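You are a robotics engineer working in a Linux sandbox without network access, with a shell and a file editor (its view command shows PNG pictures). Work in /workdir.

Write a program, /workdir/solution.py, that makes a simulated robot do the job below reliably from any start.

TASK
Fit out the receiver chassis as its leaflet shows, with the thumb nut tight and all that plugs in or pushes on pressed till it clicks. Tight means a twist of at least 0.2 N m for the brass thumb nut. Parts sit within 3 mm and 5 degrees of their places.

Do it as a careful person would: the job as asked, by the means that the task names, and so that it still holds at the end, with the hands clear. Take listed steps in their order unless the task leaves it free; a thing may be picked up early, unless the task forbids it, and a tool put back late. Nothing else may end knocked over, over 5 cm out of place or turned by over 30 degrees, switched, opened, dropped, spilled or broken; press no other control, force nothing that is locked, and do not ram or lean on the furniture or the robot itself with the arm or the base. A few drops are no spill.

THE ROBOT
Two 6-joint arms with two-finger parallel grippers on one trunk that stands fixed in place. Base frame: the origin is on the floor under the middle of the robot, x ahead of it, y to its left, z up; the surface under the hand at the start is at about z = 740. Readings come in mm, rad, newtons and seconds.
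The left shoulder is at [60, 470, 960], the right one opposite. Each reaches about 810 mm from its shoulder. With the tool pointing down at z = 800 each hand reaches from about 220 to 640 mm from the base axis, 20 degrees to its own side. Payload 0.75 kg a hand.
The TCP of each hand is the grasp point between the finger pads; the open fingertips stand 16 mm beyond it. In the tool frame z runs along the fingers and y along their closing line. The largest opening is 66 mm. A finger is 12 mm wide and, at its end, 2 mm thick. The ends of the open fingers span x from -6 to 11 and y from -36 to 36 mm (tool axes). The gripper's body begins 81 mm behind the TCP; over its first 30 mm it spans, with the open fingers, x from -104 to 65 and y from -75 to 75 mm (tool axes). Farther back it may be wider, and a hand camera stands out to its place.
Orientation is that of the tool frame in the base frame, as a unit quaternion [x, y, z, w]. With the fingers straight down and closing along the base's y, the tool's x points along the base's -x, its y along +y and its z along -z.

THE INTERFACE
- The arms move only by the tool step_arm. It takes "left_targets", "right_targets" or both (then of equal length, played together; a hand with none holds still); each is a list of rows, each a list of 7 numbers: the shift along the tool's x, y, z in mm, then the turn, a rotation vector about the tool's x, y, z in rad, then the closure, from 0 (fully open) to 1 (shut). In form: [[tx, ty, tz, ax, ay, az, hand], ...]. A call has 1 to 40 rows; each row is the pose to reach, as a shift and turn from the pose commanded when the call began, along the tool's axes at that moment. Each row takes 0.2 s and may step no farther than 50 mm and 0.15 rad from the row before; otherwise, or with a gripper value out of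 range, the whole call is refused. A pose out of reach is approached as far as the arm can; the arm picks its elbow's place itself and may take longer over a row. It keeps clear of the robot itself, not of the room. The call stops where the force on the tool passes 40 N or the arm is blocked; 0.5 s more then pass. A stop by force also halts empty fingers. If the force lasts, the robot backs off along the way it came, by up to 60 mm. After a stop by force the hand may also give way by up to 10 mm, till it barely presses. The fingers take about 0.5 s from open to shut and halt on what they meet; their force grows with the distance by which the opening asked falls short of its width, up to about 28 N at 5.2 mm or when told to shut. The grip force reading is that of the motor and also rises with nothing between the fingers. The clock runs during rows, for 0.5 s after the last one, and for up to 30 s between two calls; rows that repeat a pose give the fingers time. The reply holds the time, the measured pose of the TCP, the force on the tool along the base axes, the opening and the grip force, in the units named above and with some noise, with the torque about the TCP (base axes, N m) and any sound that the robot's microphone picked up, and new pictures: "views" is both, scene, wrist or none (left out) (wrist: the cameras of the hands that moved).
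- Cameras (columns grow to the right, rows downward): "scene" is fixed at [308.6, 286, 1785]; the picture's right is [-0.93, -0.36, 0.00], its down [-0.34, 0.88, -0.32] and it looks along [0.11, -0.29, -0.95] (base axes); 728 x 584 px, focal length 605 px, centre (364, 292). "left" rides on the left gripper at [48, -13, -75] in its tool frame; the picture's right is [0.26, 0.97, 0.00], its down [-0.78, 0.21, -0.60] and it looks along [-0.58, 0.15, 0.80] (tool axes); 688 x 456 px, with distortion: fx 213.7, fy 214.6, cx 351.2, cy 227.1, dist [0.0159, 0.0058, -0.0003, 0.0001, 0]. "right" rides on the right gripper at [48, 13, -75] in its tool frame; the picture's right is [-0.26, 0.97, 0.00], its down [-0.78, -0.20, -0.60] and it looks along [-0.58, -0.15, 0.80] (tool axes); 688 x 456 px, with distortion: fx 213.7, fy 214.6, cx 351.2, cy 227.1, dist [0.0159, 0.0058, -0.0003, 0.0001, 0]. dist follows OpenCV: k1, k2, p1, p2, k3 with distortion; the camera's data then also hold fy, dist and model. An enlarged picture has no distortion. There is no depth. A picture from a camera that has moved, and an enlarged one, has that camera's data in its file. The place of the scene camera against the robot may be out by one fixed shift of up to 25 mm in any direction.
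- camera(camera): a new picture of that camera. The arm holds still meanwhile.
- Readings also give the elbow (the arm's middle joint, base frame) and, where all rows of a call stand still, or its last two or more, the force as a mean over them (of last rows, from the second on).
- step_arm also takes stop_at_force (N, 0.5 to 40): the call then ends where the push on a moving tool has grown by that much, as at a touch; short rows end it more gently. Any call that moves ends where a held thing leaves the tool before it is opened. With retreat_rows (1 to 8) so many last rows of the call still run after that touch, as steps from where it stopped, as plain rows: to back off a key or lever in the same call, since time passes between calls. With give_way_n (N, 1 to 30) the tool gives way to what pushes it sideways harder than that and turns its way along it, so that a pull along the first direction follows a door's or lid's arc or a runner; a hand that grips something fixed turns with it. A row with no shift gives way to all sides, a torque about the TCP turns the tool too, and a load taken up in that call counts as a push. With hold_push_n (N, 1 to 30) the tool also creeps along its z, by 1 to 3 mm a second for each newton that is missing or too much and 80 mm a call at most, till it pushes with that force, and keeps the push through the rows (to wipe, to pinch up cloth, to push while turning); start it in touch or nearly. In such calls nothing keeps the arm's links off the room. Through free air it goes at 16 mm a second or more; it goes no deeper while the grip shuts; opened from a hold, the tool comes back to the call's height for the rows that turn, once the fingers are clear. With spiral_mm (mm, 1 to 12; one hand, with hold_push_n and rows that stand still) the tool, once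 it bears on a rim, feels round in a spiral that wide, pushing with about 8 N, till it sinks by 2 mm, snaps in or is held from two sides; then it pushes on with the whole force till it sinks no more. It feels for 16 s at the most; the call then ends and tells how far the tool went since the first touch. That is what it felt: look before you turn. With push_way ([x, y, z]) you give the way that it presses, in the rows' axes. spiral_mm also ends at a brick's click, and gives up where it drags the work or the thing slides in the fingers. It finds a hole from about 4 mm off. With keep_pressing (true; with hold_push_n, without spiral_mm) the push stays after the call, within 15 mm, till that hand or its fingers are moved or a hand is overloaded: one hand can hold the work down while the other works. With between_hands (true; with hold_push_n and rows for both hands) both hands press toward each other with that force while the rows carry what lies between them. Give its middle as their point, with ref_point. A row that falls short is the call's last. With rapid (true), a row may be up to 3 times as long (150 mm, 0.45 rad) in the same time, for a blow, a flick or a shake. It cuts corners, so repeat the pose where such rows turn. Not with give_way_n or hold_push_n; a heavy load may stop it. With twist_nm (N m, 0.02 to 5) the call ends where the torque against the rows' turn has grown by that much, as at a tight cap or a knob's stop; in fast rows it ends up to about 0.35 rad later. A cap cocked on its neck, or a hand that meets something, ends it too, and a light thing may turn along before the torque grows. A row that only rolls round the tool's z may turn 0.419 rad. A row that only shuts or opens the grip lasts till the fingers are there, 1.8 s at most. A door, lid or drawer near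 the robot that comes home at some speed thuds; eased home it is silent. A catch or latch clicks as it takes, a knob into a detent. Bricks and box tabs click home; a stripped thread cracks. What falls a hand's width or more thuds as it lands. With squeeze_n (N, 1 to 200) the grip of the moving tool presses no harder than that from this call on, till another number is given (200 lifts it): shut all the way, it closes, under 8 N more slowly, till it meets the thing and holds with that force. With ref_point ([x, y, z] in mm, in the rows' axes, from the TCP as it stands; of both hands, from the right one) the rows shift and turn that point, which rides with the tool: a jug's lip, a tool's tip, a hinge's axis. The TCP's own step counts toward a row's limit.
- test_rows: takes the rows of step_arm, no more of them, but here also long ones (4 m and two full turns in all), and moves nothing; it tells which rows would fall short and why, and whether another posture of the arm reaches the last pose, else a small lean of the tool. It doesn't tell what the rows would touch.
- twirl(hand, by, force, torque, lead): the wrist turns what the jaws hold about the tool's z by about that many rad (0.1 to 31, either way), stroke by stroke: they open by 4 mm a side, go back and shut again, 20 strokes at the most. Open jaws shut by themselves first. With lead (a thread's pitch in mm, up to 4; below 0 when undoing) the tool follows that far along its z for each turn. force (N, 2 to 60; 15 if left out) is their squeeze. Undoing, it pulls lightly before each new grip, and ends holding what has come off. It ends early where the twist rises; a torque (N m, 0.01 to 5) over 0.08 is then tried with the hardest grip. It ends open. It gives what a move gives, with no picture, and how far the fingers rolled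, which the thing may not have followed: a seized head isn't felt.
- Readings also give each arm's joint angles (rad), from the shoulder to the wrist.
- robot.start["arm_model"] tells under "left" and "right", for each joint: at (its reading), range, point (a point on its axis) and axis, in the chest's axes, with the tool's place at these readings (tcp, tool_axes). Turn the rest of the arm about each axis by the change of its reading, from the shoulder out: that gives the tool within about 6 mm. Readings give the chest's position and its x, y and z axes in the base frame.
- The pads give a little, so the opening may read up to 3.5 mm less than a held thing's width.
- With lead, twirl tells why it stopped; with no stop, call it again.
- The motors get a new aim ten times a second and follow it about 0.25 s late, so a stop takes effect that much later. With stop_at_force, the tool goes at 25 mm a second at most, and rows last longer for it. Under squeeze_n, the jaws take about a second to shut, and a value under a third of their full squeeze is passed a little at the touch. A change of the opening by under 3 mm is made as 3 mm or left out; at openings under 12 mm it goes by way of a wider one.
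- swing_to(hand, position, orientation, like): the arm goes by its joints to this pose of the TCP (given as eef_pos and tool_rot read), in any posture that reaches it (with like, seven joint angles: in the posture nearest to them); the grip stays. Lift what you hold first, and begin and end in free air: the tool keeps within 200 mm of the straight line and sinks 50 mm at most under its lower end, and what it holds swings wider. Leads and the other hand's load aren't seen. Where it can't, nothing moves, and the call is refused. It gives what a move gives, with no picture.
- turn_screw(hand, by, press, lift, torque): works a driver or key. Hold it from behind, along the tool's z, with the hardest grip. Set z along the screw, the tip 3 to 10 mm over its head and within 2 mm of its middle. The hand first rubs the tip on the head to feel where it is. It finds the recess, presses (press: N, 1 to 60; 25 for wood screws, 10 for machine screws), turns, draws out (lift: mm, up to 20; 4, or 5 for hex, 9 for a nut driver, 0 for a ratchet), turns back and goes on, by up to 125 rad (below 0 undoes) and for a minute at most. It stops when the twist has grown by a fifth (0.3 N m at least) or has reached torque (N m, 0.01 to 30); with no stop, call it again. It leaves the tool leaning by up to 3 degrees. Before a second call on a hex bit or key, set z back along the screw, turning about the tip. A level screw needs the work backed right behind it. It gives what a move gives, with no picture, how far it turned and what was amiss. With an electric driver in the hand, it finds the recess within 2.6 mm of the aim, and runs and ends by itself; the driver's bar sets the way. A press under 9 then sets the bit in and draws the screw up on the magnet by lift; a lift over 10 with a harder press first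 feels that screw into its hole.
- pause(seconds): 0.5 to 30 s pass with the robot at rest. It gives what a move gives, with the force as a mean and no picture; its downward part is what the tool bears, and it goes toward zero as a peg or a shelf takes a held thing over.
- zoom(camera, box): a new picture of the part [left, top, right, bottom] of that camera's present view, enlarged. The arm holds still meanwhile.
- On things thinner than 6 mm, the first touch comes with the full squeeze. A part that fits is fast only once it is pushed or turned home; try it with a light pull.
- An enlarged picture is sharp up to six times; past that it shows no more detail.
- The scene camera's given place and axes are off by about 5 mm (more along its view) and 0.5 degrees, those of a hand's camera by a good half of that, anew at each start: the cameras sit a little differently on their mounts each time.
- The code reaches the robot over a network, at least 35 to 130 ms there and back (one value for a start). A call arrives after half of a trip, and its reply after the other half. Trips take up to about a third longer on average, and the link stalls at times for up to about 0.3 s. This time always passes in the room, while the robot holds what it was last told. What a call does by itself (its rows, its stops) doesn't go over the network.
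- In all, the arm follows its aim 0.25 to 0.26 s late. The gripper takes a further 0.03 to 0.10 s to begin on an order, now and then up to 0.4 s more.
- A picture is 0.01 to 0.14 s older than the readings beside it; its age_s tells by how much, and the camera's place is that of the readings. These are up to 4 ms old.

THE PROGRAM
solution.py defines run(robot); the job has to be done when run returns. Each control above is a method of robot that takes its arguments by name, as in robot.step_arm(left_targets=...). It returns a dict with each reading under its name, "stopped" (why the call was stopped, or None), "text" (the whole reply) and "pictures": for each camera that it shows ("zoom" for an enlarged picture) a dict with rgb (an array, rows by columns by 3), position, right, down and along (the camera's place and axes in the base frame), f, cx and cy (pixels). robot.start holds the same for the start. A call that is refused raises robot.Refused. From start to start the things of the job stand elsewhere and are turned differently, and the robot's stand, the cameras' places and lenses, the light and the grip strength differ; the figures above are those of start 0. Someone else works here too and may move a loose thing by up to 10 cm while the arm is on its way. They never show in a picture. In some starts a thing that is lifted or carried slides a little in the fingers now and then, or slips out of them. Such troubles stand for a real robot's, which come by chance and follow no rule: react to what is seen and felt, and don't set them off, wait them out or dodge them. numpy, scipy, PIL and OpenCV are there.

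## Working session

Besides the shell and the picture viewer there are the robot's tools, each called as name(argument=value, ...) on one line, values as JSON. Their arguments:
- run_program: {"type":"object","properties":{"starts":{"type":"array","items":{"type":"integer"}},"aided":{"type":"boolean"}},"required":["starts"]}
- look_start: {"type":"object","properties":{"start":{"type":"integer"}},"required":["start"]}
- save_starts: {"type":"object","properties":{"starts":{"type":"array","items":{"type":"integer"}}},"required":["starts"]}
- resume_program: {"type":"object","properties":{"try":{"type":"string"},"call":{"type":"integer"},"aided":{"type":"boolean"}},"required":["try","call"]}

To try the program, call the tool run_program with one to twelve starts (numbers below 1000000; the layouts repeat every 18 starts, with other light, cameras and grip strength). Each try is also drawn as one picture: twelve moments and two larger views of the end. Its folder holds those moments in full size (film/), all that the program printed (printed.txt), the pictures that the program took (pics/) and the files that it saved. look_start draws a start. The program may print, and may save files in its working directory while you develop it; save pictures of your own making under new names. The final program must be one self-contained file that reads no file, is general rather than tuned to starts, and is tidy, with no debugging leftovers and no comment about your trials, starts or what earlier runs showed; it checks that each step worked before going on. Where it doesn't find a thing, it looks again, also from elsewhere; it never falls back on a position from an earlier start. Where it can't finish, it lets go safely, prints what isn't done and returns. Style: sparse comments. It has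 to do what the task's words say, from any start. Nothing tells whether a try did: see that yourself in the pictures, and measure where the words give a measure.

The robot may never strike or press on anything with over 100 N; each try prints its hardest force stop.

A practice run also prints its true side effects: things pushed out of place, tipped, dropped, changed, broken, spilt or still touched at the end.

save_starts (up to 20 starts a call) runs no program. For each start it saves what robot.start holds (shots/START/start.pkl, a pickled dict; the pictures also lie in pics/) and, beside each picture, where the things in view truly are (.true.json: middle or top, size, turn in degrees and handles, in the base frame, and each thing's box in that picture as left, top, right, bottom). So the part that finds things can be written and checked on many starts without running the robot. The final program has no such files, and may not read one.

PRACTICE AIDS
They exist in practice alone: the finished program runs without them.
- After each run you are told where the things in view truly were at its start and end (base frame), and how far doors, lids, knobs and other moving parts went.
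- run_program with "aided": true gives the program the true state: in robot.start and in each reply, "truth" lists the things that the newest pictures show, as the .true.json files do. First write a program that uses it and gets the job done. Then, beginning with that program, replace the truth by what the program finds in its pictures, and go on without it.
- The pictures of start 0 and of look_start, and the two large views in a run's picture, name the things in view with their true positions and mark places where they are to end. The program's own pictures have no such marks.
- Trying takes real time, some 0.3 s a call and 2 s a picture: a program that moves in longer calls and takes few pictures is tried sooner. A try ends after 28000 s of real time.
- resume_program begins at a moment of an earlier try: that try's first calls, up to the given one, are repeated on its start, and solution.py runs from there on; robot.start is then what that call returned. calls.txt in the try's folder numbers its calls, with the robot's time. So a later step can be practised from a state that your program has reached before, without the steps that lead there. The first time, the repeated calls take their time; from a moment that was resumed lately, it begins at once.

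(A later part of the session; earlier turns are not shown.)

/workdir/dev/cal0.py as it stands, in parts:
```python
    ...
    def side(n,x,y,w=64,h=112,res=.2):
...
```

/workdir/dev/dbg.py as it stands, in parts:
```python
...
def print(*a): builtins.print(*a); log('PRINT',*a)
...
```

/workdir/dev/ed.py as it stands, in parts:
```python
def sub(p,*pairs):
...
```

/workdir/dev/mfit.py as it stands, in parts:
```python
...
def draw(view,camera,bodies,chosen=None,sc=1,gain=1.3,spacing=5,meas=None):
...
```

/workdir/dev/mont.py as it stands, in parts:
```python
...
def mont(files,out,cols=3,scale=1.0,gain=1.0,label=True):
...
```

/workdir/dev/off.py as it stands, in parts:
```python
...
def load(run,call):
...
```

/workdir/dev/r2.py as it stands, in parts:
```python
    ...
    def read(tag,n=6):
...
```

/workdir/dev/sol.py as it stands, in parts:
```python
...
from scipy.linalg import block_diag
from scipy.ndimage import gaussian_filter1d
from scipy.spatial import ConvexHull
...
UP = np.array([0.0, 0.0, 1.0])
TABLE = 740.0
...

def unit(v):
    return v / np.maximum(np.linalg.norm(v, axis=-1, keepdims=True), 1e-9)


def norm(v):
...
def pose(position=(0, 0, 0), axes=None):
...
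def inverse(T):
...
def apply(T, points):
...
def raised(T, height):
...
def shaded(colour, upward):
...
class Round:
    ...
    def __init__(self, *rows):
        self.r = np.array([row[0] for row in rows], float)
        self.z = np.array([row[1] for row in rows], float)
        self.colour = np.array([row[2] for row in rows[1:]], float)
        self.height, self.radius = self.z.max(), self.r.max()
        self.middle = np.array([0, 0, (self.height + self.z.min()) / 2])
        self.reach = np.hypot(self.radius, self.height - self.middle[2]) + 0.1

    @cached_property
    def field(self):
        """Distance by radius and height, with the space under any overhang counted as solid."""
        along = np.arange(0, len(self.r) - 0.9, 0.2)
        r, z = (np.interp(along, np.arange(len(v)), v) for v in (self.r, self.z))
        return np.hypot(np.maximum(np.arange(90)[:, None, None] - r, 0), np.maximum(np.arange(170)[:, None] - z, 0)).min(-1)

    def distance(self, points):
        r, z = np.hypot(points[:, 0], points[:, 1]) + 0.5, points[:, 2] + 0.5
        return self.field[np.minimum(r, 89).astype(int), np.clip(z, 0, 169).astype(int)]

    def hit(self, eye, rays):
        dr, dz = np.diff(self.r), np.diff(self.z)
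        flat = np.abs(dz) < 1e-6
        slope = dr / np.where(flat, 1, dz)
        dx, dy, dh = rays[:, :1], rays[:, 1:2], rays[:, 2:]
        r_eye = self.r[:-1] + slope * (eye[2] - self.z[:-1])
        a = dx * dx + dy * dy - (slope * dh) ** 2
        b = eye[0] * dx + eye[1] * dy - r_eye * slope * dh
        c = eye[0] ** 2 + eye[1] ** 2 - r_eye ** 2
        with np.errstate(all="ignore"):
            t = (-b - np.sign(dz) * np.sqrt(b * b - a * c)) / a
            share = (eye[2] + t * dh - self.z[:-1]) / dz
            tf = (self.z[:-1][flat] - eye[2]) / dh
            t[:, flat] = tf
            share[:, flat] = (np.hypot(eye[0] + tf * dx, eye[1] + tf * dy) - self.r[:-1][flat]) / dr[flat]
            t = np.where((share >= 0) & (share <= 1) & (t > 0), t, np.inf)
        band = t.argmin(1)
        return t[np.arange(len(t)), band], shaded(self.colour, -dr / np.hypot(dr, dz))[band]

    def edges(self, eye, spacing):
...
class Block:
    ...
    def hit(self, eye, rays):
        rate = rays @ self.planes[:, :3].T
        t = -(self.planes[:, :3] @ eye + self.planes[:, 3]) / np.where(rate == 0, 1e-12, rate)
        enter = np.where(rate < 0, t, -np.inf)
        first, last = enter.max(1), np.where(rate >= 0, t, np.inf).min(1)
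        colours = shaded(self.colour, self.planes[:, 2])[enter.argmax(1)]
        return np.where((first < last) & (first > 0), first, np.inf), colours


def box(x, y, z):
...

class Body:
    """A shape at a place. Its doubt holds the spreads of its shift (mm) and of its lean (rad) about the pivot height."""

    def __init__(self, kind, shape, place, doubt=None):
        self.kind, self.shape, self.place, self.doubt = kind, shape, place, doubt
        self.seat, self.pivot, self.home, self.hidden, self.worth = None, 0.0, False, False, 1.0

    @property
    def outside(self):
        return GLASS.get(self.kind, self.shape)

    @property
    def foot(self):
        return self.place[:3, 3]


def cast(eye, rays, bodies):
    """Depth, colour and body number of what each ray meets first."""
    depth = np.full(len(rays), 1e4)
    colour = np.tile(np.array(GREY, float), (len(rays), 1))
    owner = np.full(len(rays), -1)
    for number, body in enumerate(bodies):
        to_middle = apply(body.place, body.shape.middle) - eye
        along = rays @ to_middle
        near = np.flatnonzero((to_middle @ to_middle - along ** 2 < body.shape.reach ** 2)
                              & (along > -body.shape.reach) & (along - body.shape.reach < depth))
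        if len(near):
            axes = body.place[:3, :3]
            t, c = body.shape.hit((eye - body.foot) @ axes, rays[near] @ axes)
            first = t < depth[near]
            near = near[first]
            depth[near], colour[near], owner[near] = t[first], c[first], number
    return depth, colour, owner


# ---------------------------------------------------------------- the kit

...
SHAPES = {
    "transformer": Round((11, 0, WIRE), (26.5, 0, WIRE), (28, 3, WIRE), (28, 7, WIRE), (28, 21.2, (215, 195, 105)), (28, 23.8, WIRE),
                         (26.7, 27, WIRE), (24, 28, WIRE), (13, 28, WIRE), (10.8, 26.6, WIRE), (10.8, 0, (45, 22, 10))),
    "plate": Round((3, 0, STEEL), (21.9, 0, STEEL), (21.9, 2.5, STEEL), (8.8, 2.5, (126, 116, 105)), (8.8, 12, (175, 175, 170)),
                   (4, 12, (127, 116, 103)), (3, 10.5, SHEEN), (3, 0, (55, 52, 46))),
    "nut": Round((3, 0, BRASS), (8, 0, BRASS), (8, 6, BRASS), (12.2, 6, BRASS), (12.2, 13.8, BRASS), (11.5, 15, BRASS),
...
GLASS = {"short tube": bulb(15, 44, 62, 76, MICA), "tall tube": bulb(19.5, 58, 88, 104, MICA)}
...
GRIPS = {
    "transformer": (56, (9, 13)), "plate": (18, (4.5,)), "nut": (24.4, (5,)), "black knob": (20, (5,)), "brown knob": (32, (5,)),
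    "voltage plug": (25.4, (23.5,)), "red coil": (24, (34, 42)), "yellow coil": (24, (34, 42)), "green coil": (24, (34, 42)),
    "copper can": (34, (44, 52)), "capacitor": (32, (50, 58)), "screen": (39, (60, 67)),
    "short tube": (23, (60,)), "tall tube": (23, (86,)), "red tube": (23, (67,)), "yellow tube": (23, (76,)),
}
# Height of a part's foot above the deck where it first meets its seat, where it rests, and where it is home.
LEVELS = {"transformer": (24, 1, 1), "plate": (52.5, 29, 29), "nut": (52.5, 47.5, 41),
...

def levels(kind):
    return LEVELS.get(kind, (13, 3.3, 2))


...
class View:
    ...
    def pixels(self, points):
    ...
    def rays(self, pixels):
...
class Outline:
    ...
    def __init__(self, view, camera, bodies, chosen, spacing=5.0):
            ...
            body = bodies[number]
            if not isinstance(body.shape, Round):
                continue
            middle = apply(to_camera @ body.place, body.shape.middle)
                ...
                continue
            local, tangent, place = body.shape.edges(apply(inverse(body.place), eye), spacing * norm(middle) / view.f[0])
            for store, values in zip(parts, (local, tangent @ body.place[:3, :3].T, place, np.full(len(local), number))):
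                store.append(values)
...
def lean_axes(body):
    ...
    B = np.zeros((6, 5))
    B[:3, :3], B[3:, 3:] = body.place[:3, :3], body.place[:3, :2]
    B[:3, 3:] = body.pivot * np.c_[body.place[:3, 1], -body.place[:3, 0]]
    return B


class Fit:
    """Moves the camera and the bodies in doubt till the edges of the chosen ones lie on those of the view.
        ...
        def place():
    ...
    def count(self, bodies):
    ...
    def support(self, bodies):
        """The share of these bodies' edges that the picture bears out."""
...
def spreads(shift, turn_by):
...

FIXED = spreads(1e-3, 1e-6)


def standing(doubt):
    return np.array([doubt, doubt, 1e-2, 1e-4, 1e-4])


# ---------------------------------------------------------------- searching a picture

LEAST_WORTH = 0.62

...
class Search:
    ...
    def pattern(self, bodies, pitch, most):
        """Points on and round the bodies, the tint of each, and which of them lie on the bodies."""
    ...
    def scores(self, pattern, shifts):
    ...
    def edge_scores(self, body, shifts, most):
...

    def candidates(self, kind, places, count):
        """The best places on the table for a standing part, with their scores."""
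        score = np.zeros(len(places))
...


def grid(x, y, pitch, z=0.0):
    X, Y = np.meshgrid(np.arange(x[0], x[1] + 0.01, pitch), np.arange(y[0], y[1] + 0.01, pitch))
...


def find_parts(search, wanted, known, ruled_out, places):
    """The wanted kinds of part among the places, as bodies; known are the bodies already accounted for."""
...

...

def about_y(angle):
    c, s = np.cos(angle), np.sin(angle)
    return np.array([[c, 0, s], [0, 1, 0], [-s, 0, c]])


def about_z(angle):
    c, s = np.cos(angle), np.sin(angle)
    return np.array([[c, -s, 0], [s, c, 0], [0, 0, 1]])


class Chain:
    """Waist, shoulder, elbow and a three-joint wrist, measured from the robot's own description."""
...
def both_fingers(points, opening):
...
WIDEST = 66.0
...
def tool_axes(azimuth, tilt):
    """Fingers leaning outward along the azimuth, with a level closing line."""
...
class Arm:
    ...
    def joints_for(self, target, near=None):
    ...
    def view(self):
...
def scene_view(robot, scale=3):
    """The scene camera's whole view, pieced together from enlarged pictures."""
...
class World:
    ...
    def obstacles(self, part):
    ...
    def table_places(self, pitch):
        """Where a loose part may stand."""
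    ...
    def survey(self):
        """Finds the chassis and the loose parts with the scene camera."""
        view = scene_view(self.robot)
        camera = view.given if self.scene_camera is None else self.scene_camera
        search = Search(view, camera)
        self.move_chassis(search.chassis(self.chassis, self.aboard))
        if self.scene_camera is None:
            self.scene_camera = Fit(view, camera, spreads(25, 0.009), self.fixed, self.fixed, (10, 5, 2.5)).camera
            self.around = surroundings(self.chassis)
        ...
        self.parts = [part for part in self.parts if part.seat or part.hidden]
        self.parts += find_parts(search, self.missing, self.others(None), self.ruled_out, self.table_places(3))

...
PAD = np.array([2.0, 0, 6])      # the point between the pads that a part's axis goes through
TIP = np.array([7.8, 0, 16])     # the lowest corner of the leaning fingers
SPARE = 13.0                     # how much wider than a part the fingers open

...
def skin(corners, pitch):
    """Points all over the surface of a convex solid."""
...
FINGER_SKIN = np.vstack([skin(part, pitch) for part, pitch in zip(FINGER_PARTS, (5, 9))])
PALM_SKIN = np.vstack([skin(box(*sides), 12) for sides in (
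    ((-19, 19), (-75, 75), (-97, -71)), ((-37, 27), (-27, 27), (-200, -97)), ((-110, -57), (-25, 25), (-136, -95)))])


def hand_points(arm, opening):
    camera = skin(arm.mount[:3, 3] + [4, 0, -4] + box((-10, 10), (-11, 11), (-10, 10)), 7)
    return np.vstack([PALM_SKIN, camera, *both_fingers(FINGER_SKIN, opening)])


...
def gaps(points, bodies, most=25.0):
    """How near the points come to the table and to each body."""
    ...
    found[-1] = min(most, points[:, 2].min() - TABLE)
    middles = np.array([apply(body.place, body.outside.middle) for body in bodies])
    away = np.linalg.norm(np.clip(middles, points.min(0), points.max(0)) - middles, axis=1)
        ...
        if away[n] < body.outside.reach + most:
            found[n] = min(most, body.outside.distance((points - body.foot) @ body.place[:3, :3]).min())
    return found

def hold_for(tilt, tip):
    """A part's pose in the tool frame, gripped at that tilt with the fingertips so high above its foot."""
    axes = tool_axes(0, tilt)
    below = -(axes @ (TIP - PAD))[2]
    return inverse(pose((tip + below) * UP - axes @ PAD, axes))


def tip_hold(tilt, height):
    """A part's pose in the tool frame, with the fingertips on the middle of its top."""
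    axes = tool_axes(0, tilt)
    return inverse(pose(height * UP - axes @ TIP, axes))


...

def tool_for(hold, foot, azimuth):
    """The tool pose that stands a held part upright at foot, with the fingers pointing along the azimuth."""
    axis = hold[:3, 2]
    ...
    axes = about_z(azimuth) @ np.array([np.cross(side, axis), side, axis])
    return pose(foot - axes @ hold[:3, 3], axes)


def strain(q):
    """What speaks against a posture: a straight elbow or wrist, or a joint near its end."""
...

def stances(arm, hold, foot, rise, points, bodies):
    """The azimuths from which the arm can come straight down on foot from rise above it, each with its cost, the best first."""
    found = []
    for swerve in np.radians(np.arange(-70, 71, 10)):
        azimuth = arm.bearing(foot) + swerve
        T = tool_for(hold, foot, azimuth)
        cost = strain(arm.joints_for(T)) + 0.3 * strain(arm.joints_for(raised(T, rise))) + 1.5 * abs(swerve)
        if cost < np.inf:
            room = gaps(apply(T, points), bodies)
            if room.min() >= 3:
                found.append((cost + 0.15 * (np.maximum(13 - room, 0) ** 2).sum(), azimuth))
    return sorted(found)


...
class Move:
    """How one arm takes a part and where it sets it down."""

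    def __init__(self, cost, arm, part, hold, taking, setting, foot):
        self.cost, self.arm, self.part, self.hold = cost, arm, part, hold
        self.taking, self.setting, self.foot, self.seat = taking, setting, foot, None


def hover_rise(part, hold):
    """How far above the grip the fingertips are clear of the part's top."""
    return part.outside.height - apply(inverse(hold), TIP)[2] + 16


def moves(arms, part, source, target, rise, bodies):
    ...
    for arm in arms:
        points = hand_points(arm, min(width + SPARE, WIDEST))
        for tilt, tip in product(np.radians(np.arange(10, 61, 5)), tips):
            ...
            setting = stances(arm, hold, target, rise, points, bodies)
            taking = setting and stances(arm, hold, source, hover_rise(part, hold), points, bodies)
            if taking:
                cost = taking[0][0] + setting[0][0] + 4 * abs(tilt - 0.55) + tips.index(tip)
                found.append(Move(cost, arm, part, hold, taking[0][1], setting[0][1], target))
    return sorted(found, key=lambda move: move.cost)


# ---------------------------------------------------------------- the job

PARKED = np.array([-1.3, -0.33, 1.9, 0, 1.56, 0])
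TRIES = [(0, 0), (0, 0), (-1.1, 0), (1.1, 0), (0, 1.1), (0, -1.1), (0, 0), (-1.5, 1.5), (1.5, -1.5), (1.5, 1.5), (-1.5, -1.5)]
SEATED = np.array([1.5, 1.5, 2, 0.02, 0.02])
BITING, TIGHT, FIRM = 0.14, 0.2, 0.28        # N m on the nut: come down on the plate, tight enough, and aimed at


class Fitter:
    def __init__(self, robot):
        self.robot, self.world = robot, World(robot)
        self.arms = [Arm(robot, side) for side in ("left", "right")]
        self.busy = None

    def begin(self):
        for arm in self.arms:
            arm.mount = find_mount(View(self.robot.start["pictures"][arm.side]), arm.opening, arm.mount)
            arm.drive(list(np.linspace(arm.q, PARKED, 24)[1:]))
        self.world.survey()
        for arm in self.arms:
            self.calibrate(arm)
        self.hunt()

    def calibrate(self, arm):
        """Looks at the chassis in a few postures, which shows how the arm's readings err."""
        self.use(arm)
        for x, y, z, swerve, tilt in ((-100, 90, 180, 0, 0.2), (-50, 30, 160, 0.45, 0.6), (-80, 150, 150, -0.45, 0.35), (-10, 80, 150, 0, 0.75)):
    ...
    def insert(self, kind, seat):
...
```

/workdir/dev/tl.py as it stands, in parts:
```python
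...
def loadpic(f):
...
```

```bash
cd /workdir; cp -r src dev/src_033; cat dev/ed.py; python3 - <<'E'
import sys; sys.path.insert(0,'dev')
from ed import sub
sub('src/a_head.py','from scipy.ndimage import gaussian_filter1d','from scipy.ndimage import gaussian_filter1d, minimum_filter1d',
'''def unit(v):''','''def about_y(angle):
    c, s = np.cos(angle), np.sin(angle)
    return np.array([[c, 0, s], [0, 1, 0], [-s, 0, c]])


def about_z(angle):
    c, s = np.cos(angle), np.sin(angle)
    return np.array([[c, -s, 0], [s, c, 0], [0, 0, 1]])


def unit(v):''')
sub('src/f_chain.py','''def about_y(angle):
    c, s = np.cos(angle), np.sin(angle)
    return np.array([[c, 0, s], [0, 1, 0], [-s, 0, c]])


def about_z(angle):
    c, s = np.cos(angle), np.sin(angle)
    return np.array([[c, -s, 0], [s, c, 0], [0, 0, 1]])


''','')
sub('src/b_shapes.py','''    def distance(self, points):
        r, z = np.hypot(points[:, 0], points[:, 1]) + 0.5, points[:, 2] + 0.5
        return self.field[np.minimum(r, 89).astype(int), np.clip(z, 0, 169).astype(int)]

    def hit(self, eye, rays):''','''    @cached_property
    def rests(self):
        """The poses in which it lies still with its middle over the origin, the upright one first."""
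        leans = np.radians(np.arange(181))
        heights = (np.outer(np.sin(leans), self.r) - np.outer(np.cos(leans), self.z - self.middle[2])).max(1)
        still = np.flatnonzero(heights == minimum_filter1d(heights, 25))
        return [pose(heights[n] * UP, about_y(leans[n])) @ pose(-self.middle) for n in still]

    def distance(self, points):
        r, z = np.hypot(points[:, 0], points[:, 1]) + 0.5, points[:, 2] + 0.5
        return np.hypot(self.field[np.minimum(r, 89).astype(int), np.clip(z, 0, 169).astype(int)], np.minimum(z, 0))

    def hit(self, eye, rays, up):''',
'''        band = t.argmin(1)
        return t[np.arange(len(t)), band], shaded(self.colour, -dr / np.hypot(dr, dz))[band]
''','''        band, t = t.argmin(1), t.min(1)
        outward = unit(eye[:2] + np.minimum(t, 1e4)[:, None] * rays[:, :2]) @ up[:2]
        return t, shaded(self.colour[band], (dz[band] * outward - dr[band] * up[2]) / np.hypot(dr, dz)[band])
''',
'''    def hit(self, eye, rays):
        rate''','''    def hit(self, eye, rays, up):
        rate''','shaded(self.colour, self.planes[:, 2])','shaded(self.colour, self.planes[:, :3] @ up)',
'''        return self.place[:3, 3]

''','''        return self.place[:3, 3]

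    @property
    def axes(self):
        return self.place[:3, :3]

    @property
    def middle(self):
        return apply(self.place, self.outside.middle)

    @property
    def top(self):
        return self.foot[2] + (self.outside.r * norm(self.axes[2, :2]) + self.outside.z * self.axes[2, 2]).max()

    @property
    def fallen(self):
        return self.axes[2, 2] < 0.9

    def on_table(self, doubt):
        """The doubt of a place on the table that is known to so many mm."""
        return standing(doubt) if abs(self.axes[2, 2]) > 0.9 else np.array([0.3, doubt, doubt, doubt / 20, 0.02])

''',
'''            axes = body.place[:3, :3]
            t, c = body.shape.hit((eye - body.foot) @ axes, rays[near] @ axes)''','''            t, c = body.shape.hit((eye - body.foot) @ body.axes, rays[near] @ body.axes, body.axes[2])''',
'''class Body:''','''def standing(doubt):
    return np.array([doubt, doubt, 1e-2, 1e-4, 1e-4])


class Body:''')
sub('src/d_fit.py','''FIXED = spreads(1e-3, 1e-6)


def standing(doubt):
    return np.array([doubt, doubt, 1e-2, 1e-4, 1e-4])
''','''FIXED = spreads(1e-3, 1e-6)
''','tangent @ body.place[:3, :3].T','tangent @ body.axes.T',
'''    B[:3, :3], B[3:, 3:] = body.place[:3, :3], body.place[:3, :2]
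    B[:3, 3:] = body.pivot * np.c_[body.place[:3, 1], -body.place[:3, 0]]''','''    B[:3, :3], B[3:, 3:] = body.axes, body.axes[:, :2]
    B[:3, 3:] = body.pivot * np.c_[body.axes[:, 1], -body.axes[:, 0]]''')
E
cat src/*.py > dev/sol.py; python3 - <<'E'
import sys; sys.path.insert(0,'/workdir/dev')
from off import *
for k in SHAPES:
    s=GLASS.get(k,SHAPES[k]); print(k,[(round(np.degrees(np.arccos(T[2,2]))),round(apply(T,s.middle)[2],1)) for T in s.rests])
E
```

```text
def sub(p,*pairs):
    p='/workdir/src/'+p; s=open(p).read()
    for a,b in zip(pairs[::2],pairs[1::2]):
        assert a in s,(p,a); s=s.replace(a,b)
    open(p,'w').write(s)Traceback (most recent call last):
  File "<stdin>", line 3, in <module>
  File "/workdir/dev/ed.py", line 2, in sub
    p='/workdir/src/'+p; s=open(p).read()
                           ~~~~^^^
FileNotFoundError: [Errno 2] No such file or directory: '/workdir/src/src/a_head.py'
Traceback (most recent call last):
  File "<stdin>", line 4, in <module>
AttributeError: 'Round' object has no attribute 'rests'
```

```bash
cd /workdir; sed -i "s#p='/workdir/src/'+p;#p='/workdir/src/'+p.replace('src/','');#" dev/ed.py; python3 - <<'E'
import sys; sys.path.insert(0,'dev')
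from ed import sub
sub('src/a_head.py','from scipy.ndimage import gaussian_filter1d','from scipy.ndimage import gaussian_filter1d, minimum_filter1d',
'''def unit(v):''','''def about_y(angle):
    c, s = np.cos(angle), np.sin(angle)
    return np.array([[c, 0, s], [0, 1, 0], [-s, 0, c]])


def about_z(angle):
    c, s = np.cos(angle), np.sin(angle)
    return np.array([[c, -s, 0], [s, c, 0], [0, 0, 1]])


def unit(v):''')
sub('src/f_chain.py','''def about_y(angle):
    c, s = np.cos(angle), np.sin(angle)
    return np.array([[c, 0, s], [0, 1, 0], [-s, 0, c]])


def about_z(angle):
    c, s = np.cos(angle), np.sin(angle)
    return np.array([[c, -s, 0], [s, c, 0], [0, 0, 1]])


''','')
sub('src/b_shapes.py','''    def distance(self, points):
        r, z = np.hypot(points[:, 0], points[:, 1]) + 0.5, points[:, 2] + 0.5
        return self.field[np.minimum(r, 89).astype(int), np.clip(z, 0, 169).astype(int)]

    def hit(self, eye, rays):''','''    @cached_property
    def rests(self):
        """The poses in which it lies still with its middle over the origin, the upright one first."""
        leans = np.radians(np.arange(181))
        heights = (np.outer(np.sin(leans), self.r) - np.outer(np.cos(leans), self.z - self.middle[2])).max(1)
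        still = np.flatnonzero(heights == minimum_filter1d(heights, 25))
        return [pose(heights[n] * UP, about_y(leans[n])) @ pose(-self.middle) for n in still]

    def distance(self, points):
        r, z = np.hypot(points[:, 0], points[:, 1]) + 0.5, points[:, 2] + 0.5
        return np.hypot(self.field[np.minimum(r, 89).astype(int), np.clip(z, 0, 169).astype(int)], np.minimum(z, 0))

    def hit(self, eye, rays, up):''',
'''        band = t.argmin(1)
        return t[np.arange(len(t)), band], shaded(self.colour, -dr / np.hypot(dr, dz))[band]
''','''        band, t = t.argmin(1), t.min(1)
        outward = unit(eye[:2] + np.minimum(t, 1e4)[:, None] * rays[:, :2]) @ up[:2]
        return t, shaded(self.colour[band], (dz[band] * outward - dr[band] * up[2]) / np.hypot(dr, dz)[band])
''',
'''    def hit(self, eye, rays):
        rate''','''    def hit(self, eye, rays, up):
        rate''','shaded(self.colour, self.planes[:, 2])','shaded(self.colour, self.planes[:, :3] @ up)',
'''        return self.place[:3, 3]

''','''        return self.place[:3, 3]

    @property
    def axes(self):
        return self.place[:3, :3]

    @property
    def middle(self):
        return apply(self.place, self.outside.middle)

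    @property
    def top(self):
        return self.foot[2] + (self.outside.r * norm(self.axes[2, :2]) + self.outside.z * self.axes[2, 2]).max()

    @property
    def fallen(self):
        return self.axes[2, 2] < 0.9

    def on_table(self, doubt):
        """The doubt of a place on the table that is known to so many mm."""
        return standing(doubt) if abs(self.axes[2, 2]) > 0.9 else np.array([0.3, doubt, doubt, doubt / 20, 0.02])

''',
'''            axes = body.place[:3, :3]
            t, c = body.shape.hit((eye - body.foot) @ axes, rays[near] @ axes)''','''            t, c = body.shape.hit((eye - body.foot) @ body.axes, rays[near] @ body.axes, body.axes[2])''',
'''class Body:''','''def standing(doubt):
    return np.array([doubt, doubt, 1e-2, 1e-4, 1e-4])


class Body:''')
sub('src/d_fit.py','''FIXED = spreads(1e-3, 1e-6)


def standing(doubt):
    return np.array([doubt, doubt, 1e-2, 1e-4, 1e-4])
''','''FIXED = spreads(1e-3, 1e-6)
''','tangent @ body.place[:3, :3].T','tangent @ body.axes.T',
'''    B[:3, :3], B[3:, 3:] = body.place[:3, :3], body.place[:3, :2]
    B[:3, 3:] = body.pivot * np.c_[body.place[:3, 1], -body.place[:3, 0]]''','''    B[:3, :3], B[3:, 3:] = body.axes, body.axes[:, :2]
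    B[:3, 3:] = body.pivot * np.c_[body.axes[:, 1], -body.axes[:, 0]]''')
E
cat src/*.py > dev/sol.py; python3 - <<'E'
import sys; sys.path.insert(0,'/workdir/dev')
from off import *
for k in SHAPES:
    s=GLASS.get(k,SHAPES[k]); print(k,[(round(np.degrees(np.arccos(T[2,2]))),round(apply(T,s.middle)[2],1)) for T in s.rests])
E
```

```text
transformer [(0, np.float64(14.0)), (90, np.float64(28.0)), (180, np.float64(14.0))]
plate [(0, np.float64(6.0)), (180, np.float64(6.0))]
nut [(0, np.float64(7.5)), (55, np.float64(10.9)), (90, np.float64(12.2)), (180, np.float64(7.5))]
black knob [(0, np.float64(9.0)), (99, np.float64(10.8)), (180, np.float64(9.0))]
brown knob [(0, np.float64(9.0)), (99, np.float64(16.8)), (180, np.float64(9.0))]
voltage plug [(0, np.float64(17.9)), (90, np.float64(14.8)), (180, np.float64(17.9))]
red coil [(0, np.float64(29.0)), (94, np.float64(14.2)), (180, np.float64(29.0))]
yellow coil [(0, np.float64(29.0)), (94, np.float64(14.2)), (180, np.float64(29.0))]
green coil [(0, np.float64(29.0)), (94, np.float64(14.2)), (180, np.float64(29.0))]
copper can [(0, np.float64(35.0)), (90, np.float64(16.8)), (180, np.float64(35.0))]
capacitor [(0, np.float64(38.0)), (90, np.float64(15.7)), (180, np.float64(38.0))]
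short tube [(0, np.float64(38.0)), (90, np.float64(15.0))]
tall tube [(0, np.float64(52.0)), (84, np.float64(18.9))]
screen [(0, np.float64(41.2)), (91, np.float64(19.3)), (180, np.float64(41.2))]
red tube [(0, np.float64(42.0)), (88, np.float64(16.1))]
yellow tube [(0, np.float64(46.0)), (86, np.float64(17.1))]
```

```bash
cd /workdir; python3 - <<'E'
import sys; sys.path.insert(0,'dev')
from ed import sub
s=open('src/e_find.py').read()
a=s.index('    def candidates('); b=s.index('def grid(')
s=s[:a]+'''    def candidates(self, kind, rest, places, count):
        """The best poses on the table for a part that rests so, with their colour scores."""
        lying = abs(rest[2, 2]) < 0.9
        poses = [pose(axes=about_z(yaw)) @ rest for yaw in np.radians(np.arange(0, 360, 12 if lying else 360))]
        cell = np.clip((self.camera[2, 3] - TABLE) / 5, 50, 110) * (1 + lying)
        cells, score = np.floor(places[:, :2] / cell) @ [1, 1000], np.zeros((len(poses), len(places)))
        for own in [np.flatnonzero(cells == number) for number in np.unique(cells)]:
            middle = places[own].mean(0)
            for n, turned in enumerate(poses):
                body, shifts = Body(kind, SHAPES[kind], pose(middle) @ turned), places[own] - middle
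                score[n, own] = self.scores(self.pattern([body], 2.0, 7), shifts) + self.edge_scores(body, shifts, 50)
        found = []
        while len(found) < count and score.max(initial=0) > 0.02:
            n, best = np.unravel_index(score.argmax(), score.shape)
            body, shifts = Body(kind, SHAPES[kind], pose(places[best]) @ poses[n]), grid((-4, 4), (-4, 4), 0.8)
            colour = self.scores(self.pattern([body], 1.5, 20), shifts)
            fine = (colour + self.edge_scores(body, shifts, 200)).argmax()
            found.append((colour[fine], pose(shifts[fine]) @ body.place))
            same_way = [turned[:3, 2] @ body.axes[:, 2] > 0 for turned in poses]
            score[np.ix_(same_way, np.linalg.norm(places - places[best], axis=1) < 14)] = 0
        return found

    def offers(self, kind, rest, places, count, known):
        """Bodies fitted at the best places, each with the worth of its fit."""
        found = []
        for colour, place in self.candidates(kind, rest, places, count):
            body = Body(kind, SHAPES[kind], place)
            fit = Fit(self.view, self.camera, FIXED, known + [body], [body], (5, 2.5), None, {body: body.on_table(3)})
            body.place, body.doubt = fit.places[body], body.on_table(1)
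            body.worth = fit.support([body]) * min(1, fit.count([body]) / 40) + 0.6 * max(colour, 0.15) - 0.05 * body.fallen
            body.why = (fit.support([body]), colour)
            found.append(body)
        return found


'''+s[b:]
a=s.index('def find_parts(')
s=s[:a]+'''def best_offers(offers, wanted, known, ruled_out):
    found, wanted = [], list(wanted)
    for body in sorted(offers, key=lambda body: -body.worth):
        taken = [other for other in known + found if other.kind in SHAPES]
        taken += [other for other in ruled_out if other.kind == body.kind and other.axes[:, 2] @ body.axes[:, 2] > 0.8]
        if body.worth > LEAST_WORTH and body.kind in wanted and all(norm((other.middle - body.middle)[:2]) > 22 for other in taken):
            found.append(body)
            wanted.remove(body.kind)
    return found


def find_parts(search, wanted, known, ruled_out, places, fallen):
    """The wanted kinds of part among the places, as bodies; known are the bodies already accounted for.

    With fallen, parts that aren't plainly standing are sought in their other resting poses too.
    """
    offers = [body for kind in sorted(set(wanted)) for body in search.offers(kind, np.eye(4), places, 4 + 2 * wanted.count(kind), known)]
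    plain = [body.kind for body in best_offers(offers, wanted, known, ruled_out) if body.worth > PLAIN_WORTH]
    for kind in sorted(set(wanted)):
        if fallen and plain.count(kind) < wanted.count(kind):
            for rest in outside(kind).rests[1:]:
                offers += search.offers(kind, rest, places, 6, known)
    search.all = offers
    return best_offers(offers, wanted, known, ruled_out)


'''
s=s.replace('LEAST_WORTH = 0.62','LEAST_WORTH, PLAIN_WORTH = 0.62, 0.95')
open('src/e_find.py','w').write(s)
sub('b_shapes.py','return GLASS.get(self.kind, self.shape)','return GLASS.get(self.kind, self.shape)')
sub('c_models.py','''def levels(kind):''','''def outside(kind):
    return GLASS.get(kind, SHAPES[kind])


def levels(kind):''')
sub('i_world.py','''        view = scene_view(self.robot)
        camera = view.given if self.scene_camera is None else self.scene_camera
''','''        view, first = scene_view(self.robot), self.scene_camera is None
        camera = view.given if first else self.scene_camera
''','''        if self.scene_camera is None:
            self.scene_camera = Fit''','''        if first:
            self.scene_camera = Fit''','self.table_places(3))','self.table_places(3), not first)')
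E
cat src/*.py > dev/sol.py
cat > dev/t_lie.py <<'E'
# replay survey k of a run (zooms), with the world of checkpoint cp: t_lie.py RUN cp k
import sys,glob,time; sys.path.insert(0,'/workdir/dev')
from mfit import *
from off import load
import sol
num=lambda f:int(f.split('/')[-1].split('_')[0])
class R:
    def __init__(s,run,k): s.z=sorted(glob.glob(run+'/pics/*_zoom.png'),key=num)[9*k:]; s.s=[f for f in sorted(glob.glob(run+'/pics/*_scene.png'),key=num) if num(f)<=num(s.z[0])][-1]
    def camera(s,**k): return dict(pictures=dict(scene=loadpic(s.s)))
    def zoom(s,**k): return dict(pictures=dict(zoom=loadpic(s.z.pop(0))))
S=[]; fp=sol.find_parts
def f2(search,*a): S.append(search); return fp(search,*a)
sol.find_parts=f2
def desc(p): return f'{p.kind} w{p.worth:.2f} s{p.why[0]:.2f} c{p.why[1]:.2f} {p.middle.round()} lean {np.degrees(np.arccos(p.axes[2,2])):.0f} yaw {np.degrees(np.arctan2(p.axes[1,2],p.axes[0,2])):.0f}'
if __name__=='__main__':
    J=load(sys.argv[1],int(sys.argv[2])); w=J.world; w.robot=R('/workdir/runs/'+sys.argv[1],int(sys.argv[3])); t=time.process_time()
    w.parts=[p for p in w.parts if p.seat]
    w.survey(); print('cpu',time.process_time()-t,'missing',w.missing)
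    for p in w.loose: print(desc(p))
    print('-- others')
    for p in sorted(S[-1].all,key=lambda p:-p.worth):
        if p.fallen and p not in w.parts and p.worth>.55: print(desc(p))
    im,px=draw(S[-1].view,w.scene_camera,w.loose,sc=1)
    ims=[]
    for p in [p for p in w.loose if p.fallen]:
        c=S[-1].view.pixels(apply(inverse(w.scene_camera),p.middle)).astype(int)
        for I in (np.clip(S[-1].view.rgb*1.3,0,255).astype(np.uint8),im): ims.append(cv2.resize(I[max(c[1]-90,0):,max(c[0]-90,0):][:180,:180],None,fx=1.5,fy=1.5,interpolation=cv2.INTER_CUBIC))
    from mont import mont
    if ims: mont(ims,'/workdir/pics/m.png',6,1,1,False)
E
python3 dev/t_lie.py 033_start35 800 2; ls runs/033_start40/cp*; python3 dev/t_lie.py 033_start40 405 3
```

```text
cpu 24.192595953 missing []
red tube w1.00 s0.84 c0.35 [818. 277. 756.] lean 89 yaw -5
-- others
runs/033_start40/cp_22.pkl
runs/033_start40/cp_349.pkl
runs/033_start40/cp_379.pkl
runs/033_start40/cp_405.pkl
runs/033_start40/cp_49.pkl
runs/033_start40/cp_76.pkl
cpu 40.083102889 missing []
copper can w1.23 s0.85 c0.64 [ 584. -190.  775.] lean 0 yaw 151
voltage plug w1.15 s0.70 c0.75 [505. 350. 758.] lean 0 yaw -145
short tube w1.12 s0.83 c0.48 [ 664. -222.  778.] lean 0 yaw 164
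copper can w1.09 s0.85 c0.40 [567. 352. 775.] lean 0 yaw -162
tall tube w1.07 s0.75 c0.54 [711. 241. 792.] lean 0 yaw -175
short tube w1.07 s0.76 c0.51 [644. 232. 778.] lean 0 yaw 168
green coil w1.06 s0.77 c0.48 [ 517. -258.  769.] lean 0 yaw -106
red tube w1.04 s0.77 c0.46 [681. 335. 782.] lean 0 yaw 154
red coil w1.04 s0.70 c0.56 [ 519. -184.  769.] lean 0 yaw -157
screen w1.04 s0.63 c0.68 [ 716. -189.  781.] lean 0 yaw 126
yellow coil w1.01 s0.68 c0.56 [ 579. -254.  769.] lean 0 yaw 173
capacitor w1.00 s0.75 c0.41 [591. 235. 778.] lean 0 yaw 172
screen w0.96 s0.60 c0.61 [ 726. -290.  781.] lean 0 yaw 114
yellow tube w0.94 s0.64 c0.51 [ 705. -122.  786.] lean 0 yaw 146
brown knob w0.90 s0.57 c0.62 [ 418. -240.  757.] lean 98 yaw -164
-- others
brown knob w0.73 s0.48 c0.50 [ 419. -238.  757.] lean 99 yaw 7
brown knob w0.60 s0.46 c0.33 [ 598. -208.  749.] lean 180 yaw -54
brown knob w0.59 s0.49 c0.25 [686. 335. 757.] lean 99 yaw 93
brown knob w0.58 s0.43 c0.34 [ 586. -192.  749.] lean 180 yaw -49
brown knob w0.58 s0.51 c0.21 [ 598. -209.  757.] lean 99 yaw -60
brown knob w0.58 s0.42 c0.34 [690. 338. 749.] lean 180 yaw 90
```

View /workdir/pics/m.png

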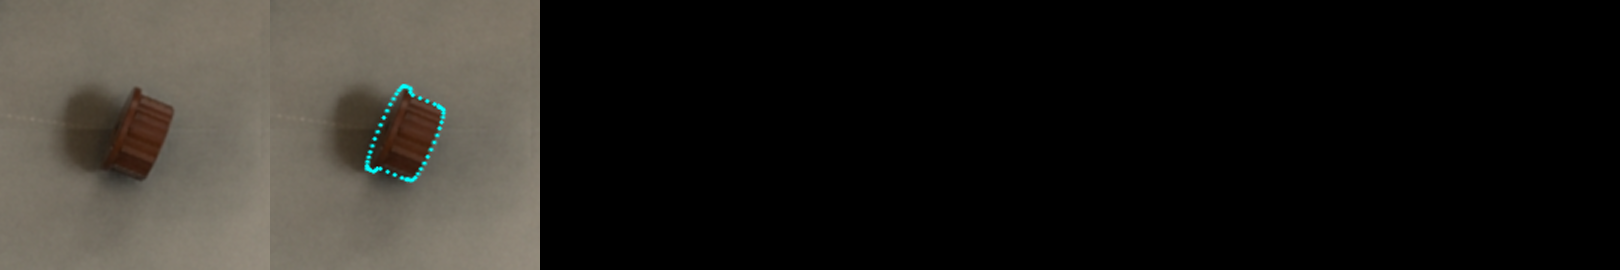

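```bash
cd /workdir; python3 - <<'E'
import sys; sys.path.insert(0,'dev')
from ed import sub
sub('c_models.py','''# Height of a part's foot above the deck where''','''# Width and height of the places where a part is wider than near by, so that it can be gripped there from any side.
COLLAR = (29.6, 16)
WAISTS = {
    "transformer": [(56, 14)], "plate": [(44, 1)], "nut": [(24.4, 10)], "black knob": [(23, 3)], "brown knob": [(35, 3)],
    "copper can": [(34, 35), (34, 16)], "capacitor": [(32, 38), (32, 16)], "screen": [(37, 41), (39, 8)],
    "short tube": [(30, 46), COLLAR], "tall tube": [(39, 60), COLLAR], "red tube": [(32.6, 48), COLLAR], "yellow tube": [(35, 54), COLLAR],
}
# Height of a part's foot above the deck where''')
sub('j_plan.py','''TIP = np.array([7.8, 0, 16])     # the lowest corner of the leaning fingers
''','''NIB = np.array([2.0, 0, 12.5])   # the same for a shallow grip
TIP = np.array([7.8, 0, 16])     # the lowest corner of fingers that lean the usual way
TIPS = np.array([TIP, (-2.2, 0, 16)])
''',
'''def hold_for(tilt, tip):
    """A part's pose in the tool frame, gripped at that tilt with the fingertips so high above its foot."""
    axes = tool_axes(0, tilt)
    below = -(axes @ (TIP - PAD))[2]
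    return inverse(pose((tip + below) * UP - axes @ PAD, axes))


def tip_hold(tilt, height):
    """A part's pose in the tool frame, with the fingertips on the middle of its top."""
    axes = tool_axes(0, tilt)
    return inverse(pose(height * UP - axes @ TIP, axes))
''','''def hold_at(tilt, height, point):
    """A part's pose in the tool frame, with the fingers at that tilt to it and their point so high on its axis."""
    axes = tool_axes(0, tilt)
    return inverse(pose(height * UP - axes @ point, axes))


def hold_for(tilt, tip, point=PAD):
    """The hold that has the fingertips so high above the part's foot."""
    return hold_at(tilt, tip - ((TIPS - point) @ tool_axes(0, tilt)[2]).min(), point)
''',
'''def tool_for(hold, foot, azimuth):
    """The tool pose that stands a held part upright at foot, with the fingers pointing along the azimuth."""''',
'''def tool_for(hold, foot, azimuth, lie=None):
    """The tool pose that has a held part at foot, upright or with the axes lie, and the hand at an azimuth about its axis."""''',
'''    return pose(foot - axes @ hold[:3, 3], axes)
''','''    return pose(foot, lie) @ pose(-axes @ hold[:3, 3], axes)
''',
'''def stances(arm, hold, foot, rise, points, bodies):
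    """The azimuths from which the arm can come straight down on foot from rise above it, each with its cost, the best first."""
    found = []
    for swerve in np.radians(np.arange(-70, 71, 10)):
        azimuth = arm.bearing(foot) + swerve
        T = tool_for(hold, foot, azimuth)
        cost = strain(arm.joints_for(T)) + 0.3 * strain(arm.joints_for(raised(T, rise))) + 1.5 * abs(swerve)
        if cost < np.inf:
            room = gaps(apply(T, points), bodies)
            if room.min() >= 3:
                found.append((cost + 0.15 * (np.maximum(13 - room, 0) ** 2).sum(), azimuth))
    return sorted(found)
''','''def stances(arm, hold, foot, rise, points, bodies, lie=None):
    """The azimuths from which the arm can come straight down on foot from rise above it, each with its cost, the best first.

    The hand points more or less outward, unless the part's axes are given as lie.
    """
    bearing, found = arm.bearing(foot), []
    azimuths = bearing + np.radians(np.arange(-70, 71, 10)) if lie is None else np.radians(np.arange(0, 360, 10))
    for azimuth in azimuths if lie is None else azimuths[np.abs(about_z(0)[1] @ lie[2] * np.cos(azimuths) - lie[2, 0] * np.sin(azimuths)) < 0.4]:
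        T = tool_for(hold, foot, azimuth, lie)
        cost = strain(arm.joints_for(T)) if T[2, 2] < -0.3 else np.inf
        if cost < np.inf:
            swerve = np.arccos(np.clip(T[:3, 1] @ about_z(bearing)[:, 1], -1, 1))
            cost += 0.3 * strain(arm.joints_for(raised(T, rise))) + 1.5 * swerve + 10 * abs(T[2, 1])
            room = gaps(apply(T, points), bodies)
            if cost < np.inf and room.min() >= 3:
                found.append((cost + 0.15 * (np.maximum(13 - room, 0) ** 2).sum(), azimuth))
    return sorted(found)
''',
'''    def __init__(self, cost, arm, part, hold, taking, setting, foot):
        self.cost, self.arm, self.part, self.hold = cost, arm, part, hold
        self.taking, self.setting, self.foot, self.seat = taking, setting, foot, None


def hover_rise(part, hold):
    """How far above the grip the fingertips are clear of the part's top."""
    return part.outside.height - apply(inverse(hold), TIP)[2] + 16
''','''    def __init__(self, cost, arm, part, width, hold, taking, setting, foot, lie=None):
        self.cost, self.arm, self.part, self.width, self.hold = cost, arm, part, width, hold
        self.taking, self.setting, self.foot, self.lie, self.seat = taking, setting, foot, lie, None


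def hover_rise(part, tool):
    """How far the tool has to rise for its fingertips to be clear above the part."""
    return part.top + 16 - apply(tool, TIPS)[:, 2].min()
''',
'hover_rise(part, hold), points','hover_rise(part, part.place @ inverse(hold)), points',
'Move(cost, arm, part, hold, taking','Move(cost, arm, part, width, hold, taking',
'''    return sorted(found, key=lambda move: move.cost)
''','''    return sorted(found, key=lambda move: move.cost)


def righting_holds(kind):
    """Widths and holds in which a part that lies on its side can be taken, and then stood up."""
    width, tips = GRIPS[kind]
    return [(width, hold_for(sign * tilt, tips[0], point)) for sign in (1, -1) for tilt in np.radians([35, 42, 50, 60]) for point in (PAD, NIB)]


def waist_holds(kind):
    """Widths and holds in which a fallen part can be taken, and then laid on its side."""
    return [(width, hold_at(sign * tilt, height, point)) for width, height in WAISTS.get(kind, [COLLAR])
            for sign in (1, -1) for tilt in np.radians([35, 45, 60, 75, 90, 105, 120, 135, 145]) for point in (PAD, NIB)]


def turnovers(arms, part, holds, source, targets, bodies):
    """The ways to take a fallen part from the source pose to the first of the target poses that they reach, the best first."""
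    takings = []
    for arm, (width, hold) in product(arms, holds):
        points = hand_points(arm, width + SPARE)
        for cost, azimuth in stances(arm, hold, source[:3, 3], 35, points, bodies, source[:3, :3])[:1]:
            takings.append((cost, arm, width, hold, points, azimuth))
    for foot, lie in [(target[:3, 3], target[:3, :3]) for target in targets]:
        found = [Move(cost + more, arm, part, width, hold, taking, setting, foot, lie) for cost, arm, width, hold, points, taking in takings
                 for more, setting in stances(arm, hold, foot, 25, points, bodies, lie)[:1]]
        if found:
            return sorted(found, key=lambda move: move.cost)
    return []
''',
'''def hand_points(arm, opening):
    camera = skin(arm.mount[:3, 3] + [4, 0, -4] + box((-10, 10), (-11, 11), (-10, 10)), 7)
    return np.vstack([PALM_SKIN, camera, *both_fingers(FINGER_SKIN, opening)])
''','''CAMERA_SKIN = skin(box((-6, 14), (-11, 11), (-14, 6)), 7)


def hand_points(arm, opening):
    return np.vstack([PALM_SKIN, arm.mount[:3, 3] + CAMERA_SKIN, *both_fingers(FINGER_SKIN, min(opening, WIDEST))])
''','hand_points(arm, min(width + SPARE, WIDEST))','hand_points(arm, width + SPARE)',
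'''np.array([apply(body.place, body.outside.middle) for body in bodies])''','np.array([body.middle for body in bodies])',
'(points - body.foot) @ body.place[:3, :3]','(points - body.foot) @ body.axes')
s=open('src/j_plan.py').read()
s=s.replace('''((-110, -57), (-25, 25), (-136, -95)))])


CAMERA''','''((-110, -57), (-25, 25), (-136, -95)))])
CAMERA''').replace('''    azimuths = bearing + np.radians(np.arange(-70, 71, 10)) if lie is None else np.radians(np.arange(0, 360, 10))
    for azimuth in azimuths if lie is None else azimuths[np.abs(about_z(0)[1] @ lie[2] * np.cos(azimuths) - lie[2, 0] * np.sin(azimuths)) < 0.4]:
''','''    azimuths = bearing + np.radians(np.arange(-70, 71, 10))
    if lie is not None:
        azimuths = [azimuth for azimuth in np.radians(np.arange(0, 360, 10)) if abs(lie[2] @ about_z(azimuth)[:, 1]) < 0.4]
    for azimuth in azimuths:
''')
open('src/j_plan.py','w').write(s)
E
cat src/*.py > dev/sol.py
cat > dev/t_right.py <<'E'
import sys,time; sys.path.insert(0,'/workdir/dev')
from off import *
J=load('033_start35',800); w=J.world; w.parts=[p for p in w.parts if p.seat]
for kind in sys.argv[1:]:
  part=Body(kind,SHAPES[kind],np.eye(4)); side=[T for T in outside(kind).rests if abs(T[2,2])<.3][0]
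  for spot in ((340,220),(380,200),(380,100),(380,0)):
    spot=np.r_[spot,TABLE]; s=''; t=time.process_time()
    for yaw in range(-180,180,30):
        m=turnovers(J.arms,part,righting_holds(kind),pose(spot,about_z(np.radians(yaw)))@side,[pose(spot)],w.obstacles(part))
        s+=f' {yaw}:'+(f'{m[0].arm.side[0]}{np.degrees(np.arctan2(-m[0].hold[0,2],-m[0].hold[2,2])):.0f}/{m[0].cost:.0f}' if m else '-')
    print(kind,spot[:2],s,'%.1fs'%(time.process_time()-t))
E
python3 dev/t_right.py "red tube" "black knob" "red coil" nut transformer
```

```text
red tube [340. 220.]  -180:l-50/2 -150:l-50/3 -120:l50/3 -90:l50/2 -60:l60/2 -30:l-60/19 0:l50/3 30:l50/3 60:l-50/3 90:l-50/2 120:l50/5 150:l42/6 2.7s
red tube [380. 200.]  -180:l-50/3 -150:l-42/3 -120:l50/3 -90:l50/2 -60:- -30:- 0:l60/28 30:l42/6 60:l50/3 90:l-42/3 120:l-50/3 150:l50/6 3.0s
red tube [380. 100.]  -180:l-35/3 -150:l50/4 -120:l50/3 -90:l60/3 -60:r-60/19 -30:- 0:- 30:- 60:l60/17 90:l-35/3 120:l-35/9 150:l-50/5 3.0s
red tube [380.   0.]  -180:l60/4 -150:l60/3 -120:r-60/6 -90:r-60/4 -60:r60/8 -30:r-60/18 0:- 30:- 60:l-60/17 90:l-60/4 120:l-60/6 150:r60/3 2.9s
black knob [340. 220.]  -180:- -150:- -120:- -90:- -60:- -30:- 0:- 30:l-42/26 60:l-42/25 90:- 120:- 150:- 1.0s
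black knob [380. 200.]  -180:- -150:l-42/25 -120:l-42/26 -90:- -60:- -30:- 0:- 30:- 60:l-42/26 90:- 120:- 150:- 1.2s
black knob [380. 100.]  -180:l-42/25 -150:l-42/26 -120:l-42/27 -90:- -60:- -30:- 0:- 30:- 60:- 90:- 120:- 150:- 1.3s
black knob [380.   0.]  -180:r-42/26 -150:r-42/25 -120:- -90:r-42/36 -60:- -30:- 0:- 30:- 60:- 90:- 120:- 150:l-42/25 1.3s
red coil [340. 220.]  -180:l50/9 -150:l50/8 -120:l50/7 -90:l50/6 -60:l60/6 -30:- 0:l50/7 30:l50/7 60:l50/8 90:l-50/7 120:l50/9 150:l50/10 1.5s
red coil [380. 200.]  -180:l-50/8 -150:l60/8 -120:l60/7 -90:l60/6 -60:- -30:- 0:- 30:l60/16 60:l60/8 90:l-50/8 120:l50/9 150:l50/18 1.7s
red coil [380. 100.]  -180:l50/8 -150:l50/7 -120:l50/6 -90:l60/7 -60:- -30:- 0:- 30:- 60:- 90:l50/8 120:l-50/18 150:l50/9 1.8s
red coil [380.   0.]  -180:l60/8 -150:l60/7 -120:r-42/19 -90:r60/8 -60:r-50/21 -30:- 0:- 30:- 60:- 90:l60/8 120:l-42/19 150:r60/7 1.7s
nut [340. 220.]  -180:l50/20 -150:l50/20 -120:l50/19 -90:l50/18 -60:l50/21 -30:- 0:l50/19 30:l50/19 60:l50/20 90:l50/20 120:l50/21 150:l50/21 1.3s
nut [380. 200.]  -180:l50/20 -150:l50/20 -120:l50/19 -90:l50/18 -60:- -30:- 0:- 30:l50/30 60:l50/19 90:l50/20 120:l50/21 150:l50/22 1.6s
nut [380. 100.]  -180:l50/20 -150:l50/19 -120:l50/18 -90:r50/20 -60:- -30:- 0:- 30:- 60:- 90:l50/20 120:l50/32 150:l50/23 1.7s
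nut [380.   0.]  -180:l50/19 -150:l50/18 -120:- -90:r50/20 -60:r-42/47 -30:- 0:- 30:- 60:- 90:l50/20 120:- 150:r50/18 1.8s
transformer [340. 220.]  -180:l-35/6 -150:l-42/5 -120:l-35/5 -90:l42/5 -60:l50/4 -30:l-42/12 0:l42/5 30:l42/5 60:l-35/5 90:l-42/4 120:l-42/5 150:l42/8 3.2s
transformer [380. 200.]  -180:l-35/6 -150:l-35/5 -120:l42/5 -90:l42/5 -60:l60/16 -30:- 0:l60/17 30:l50/8 60:l-35/6 90:l-35/5 120:l-35/6 150:l50/9 3.7s
transformer [380. 100.]  -180:l-35/5 -150:l-35/5 -120:l50/5 -90:l50/6 -60:r60/11 -30:- 0:- 30:- 60:l50/10 90:l-35/5 120:l-35/6 150:l-35/6 3.9s
transformer [380.   0.]  -180:r-35/6 -150:r-35/6 -120:r-35/7 -90:r-35/6 -60:r-42/11 -30:- 0:- 30:- 60:l-42/12 90:l-35/6 120:l-35/7 150:l-35/6 3.7s
```

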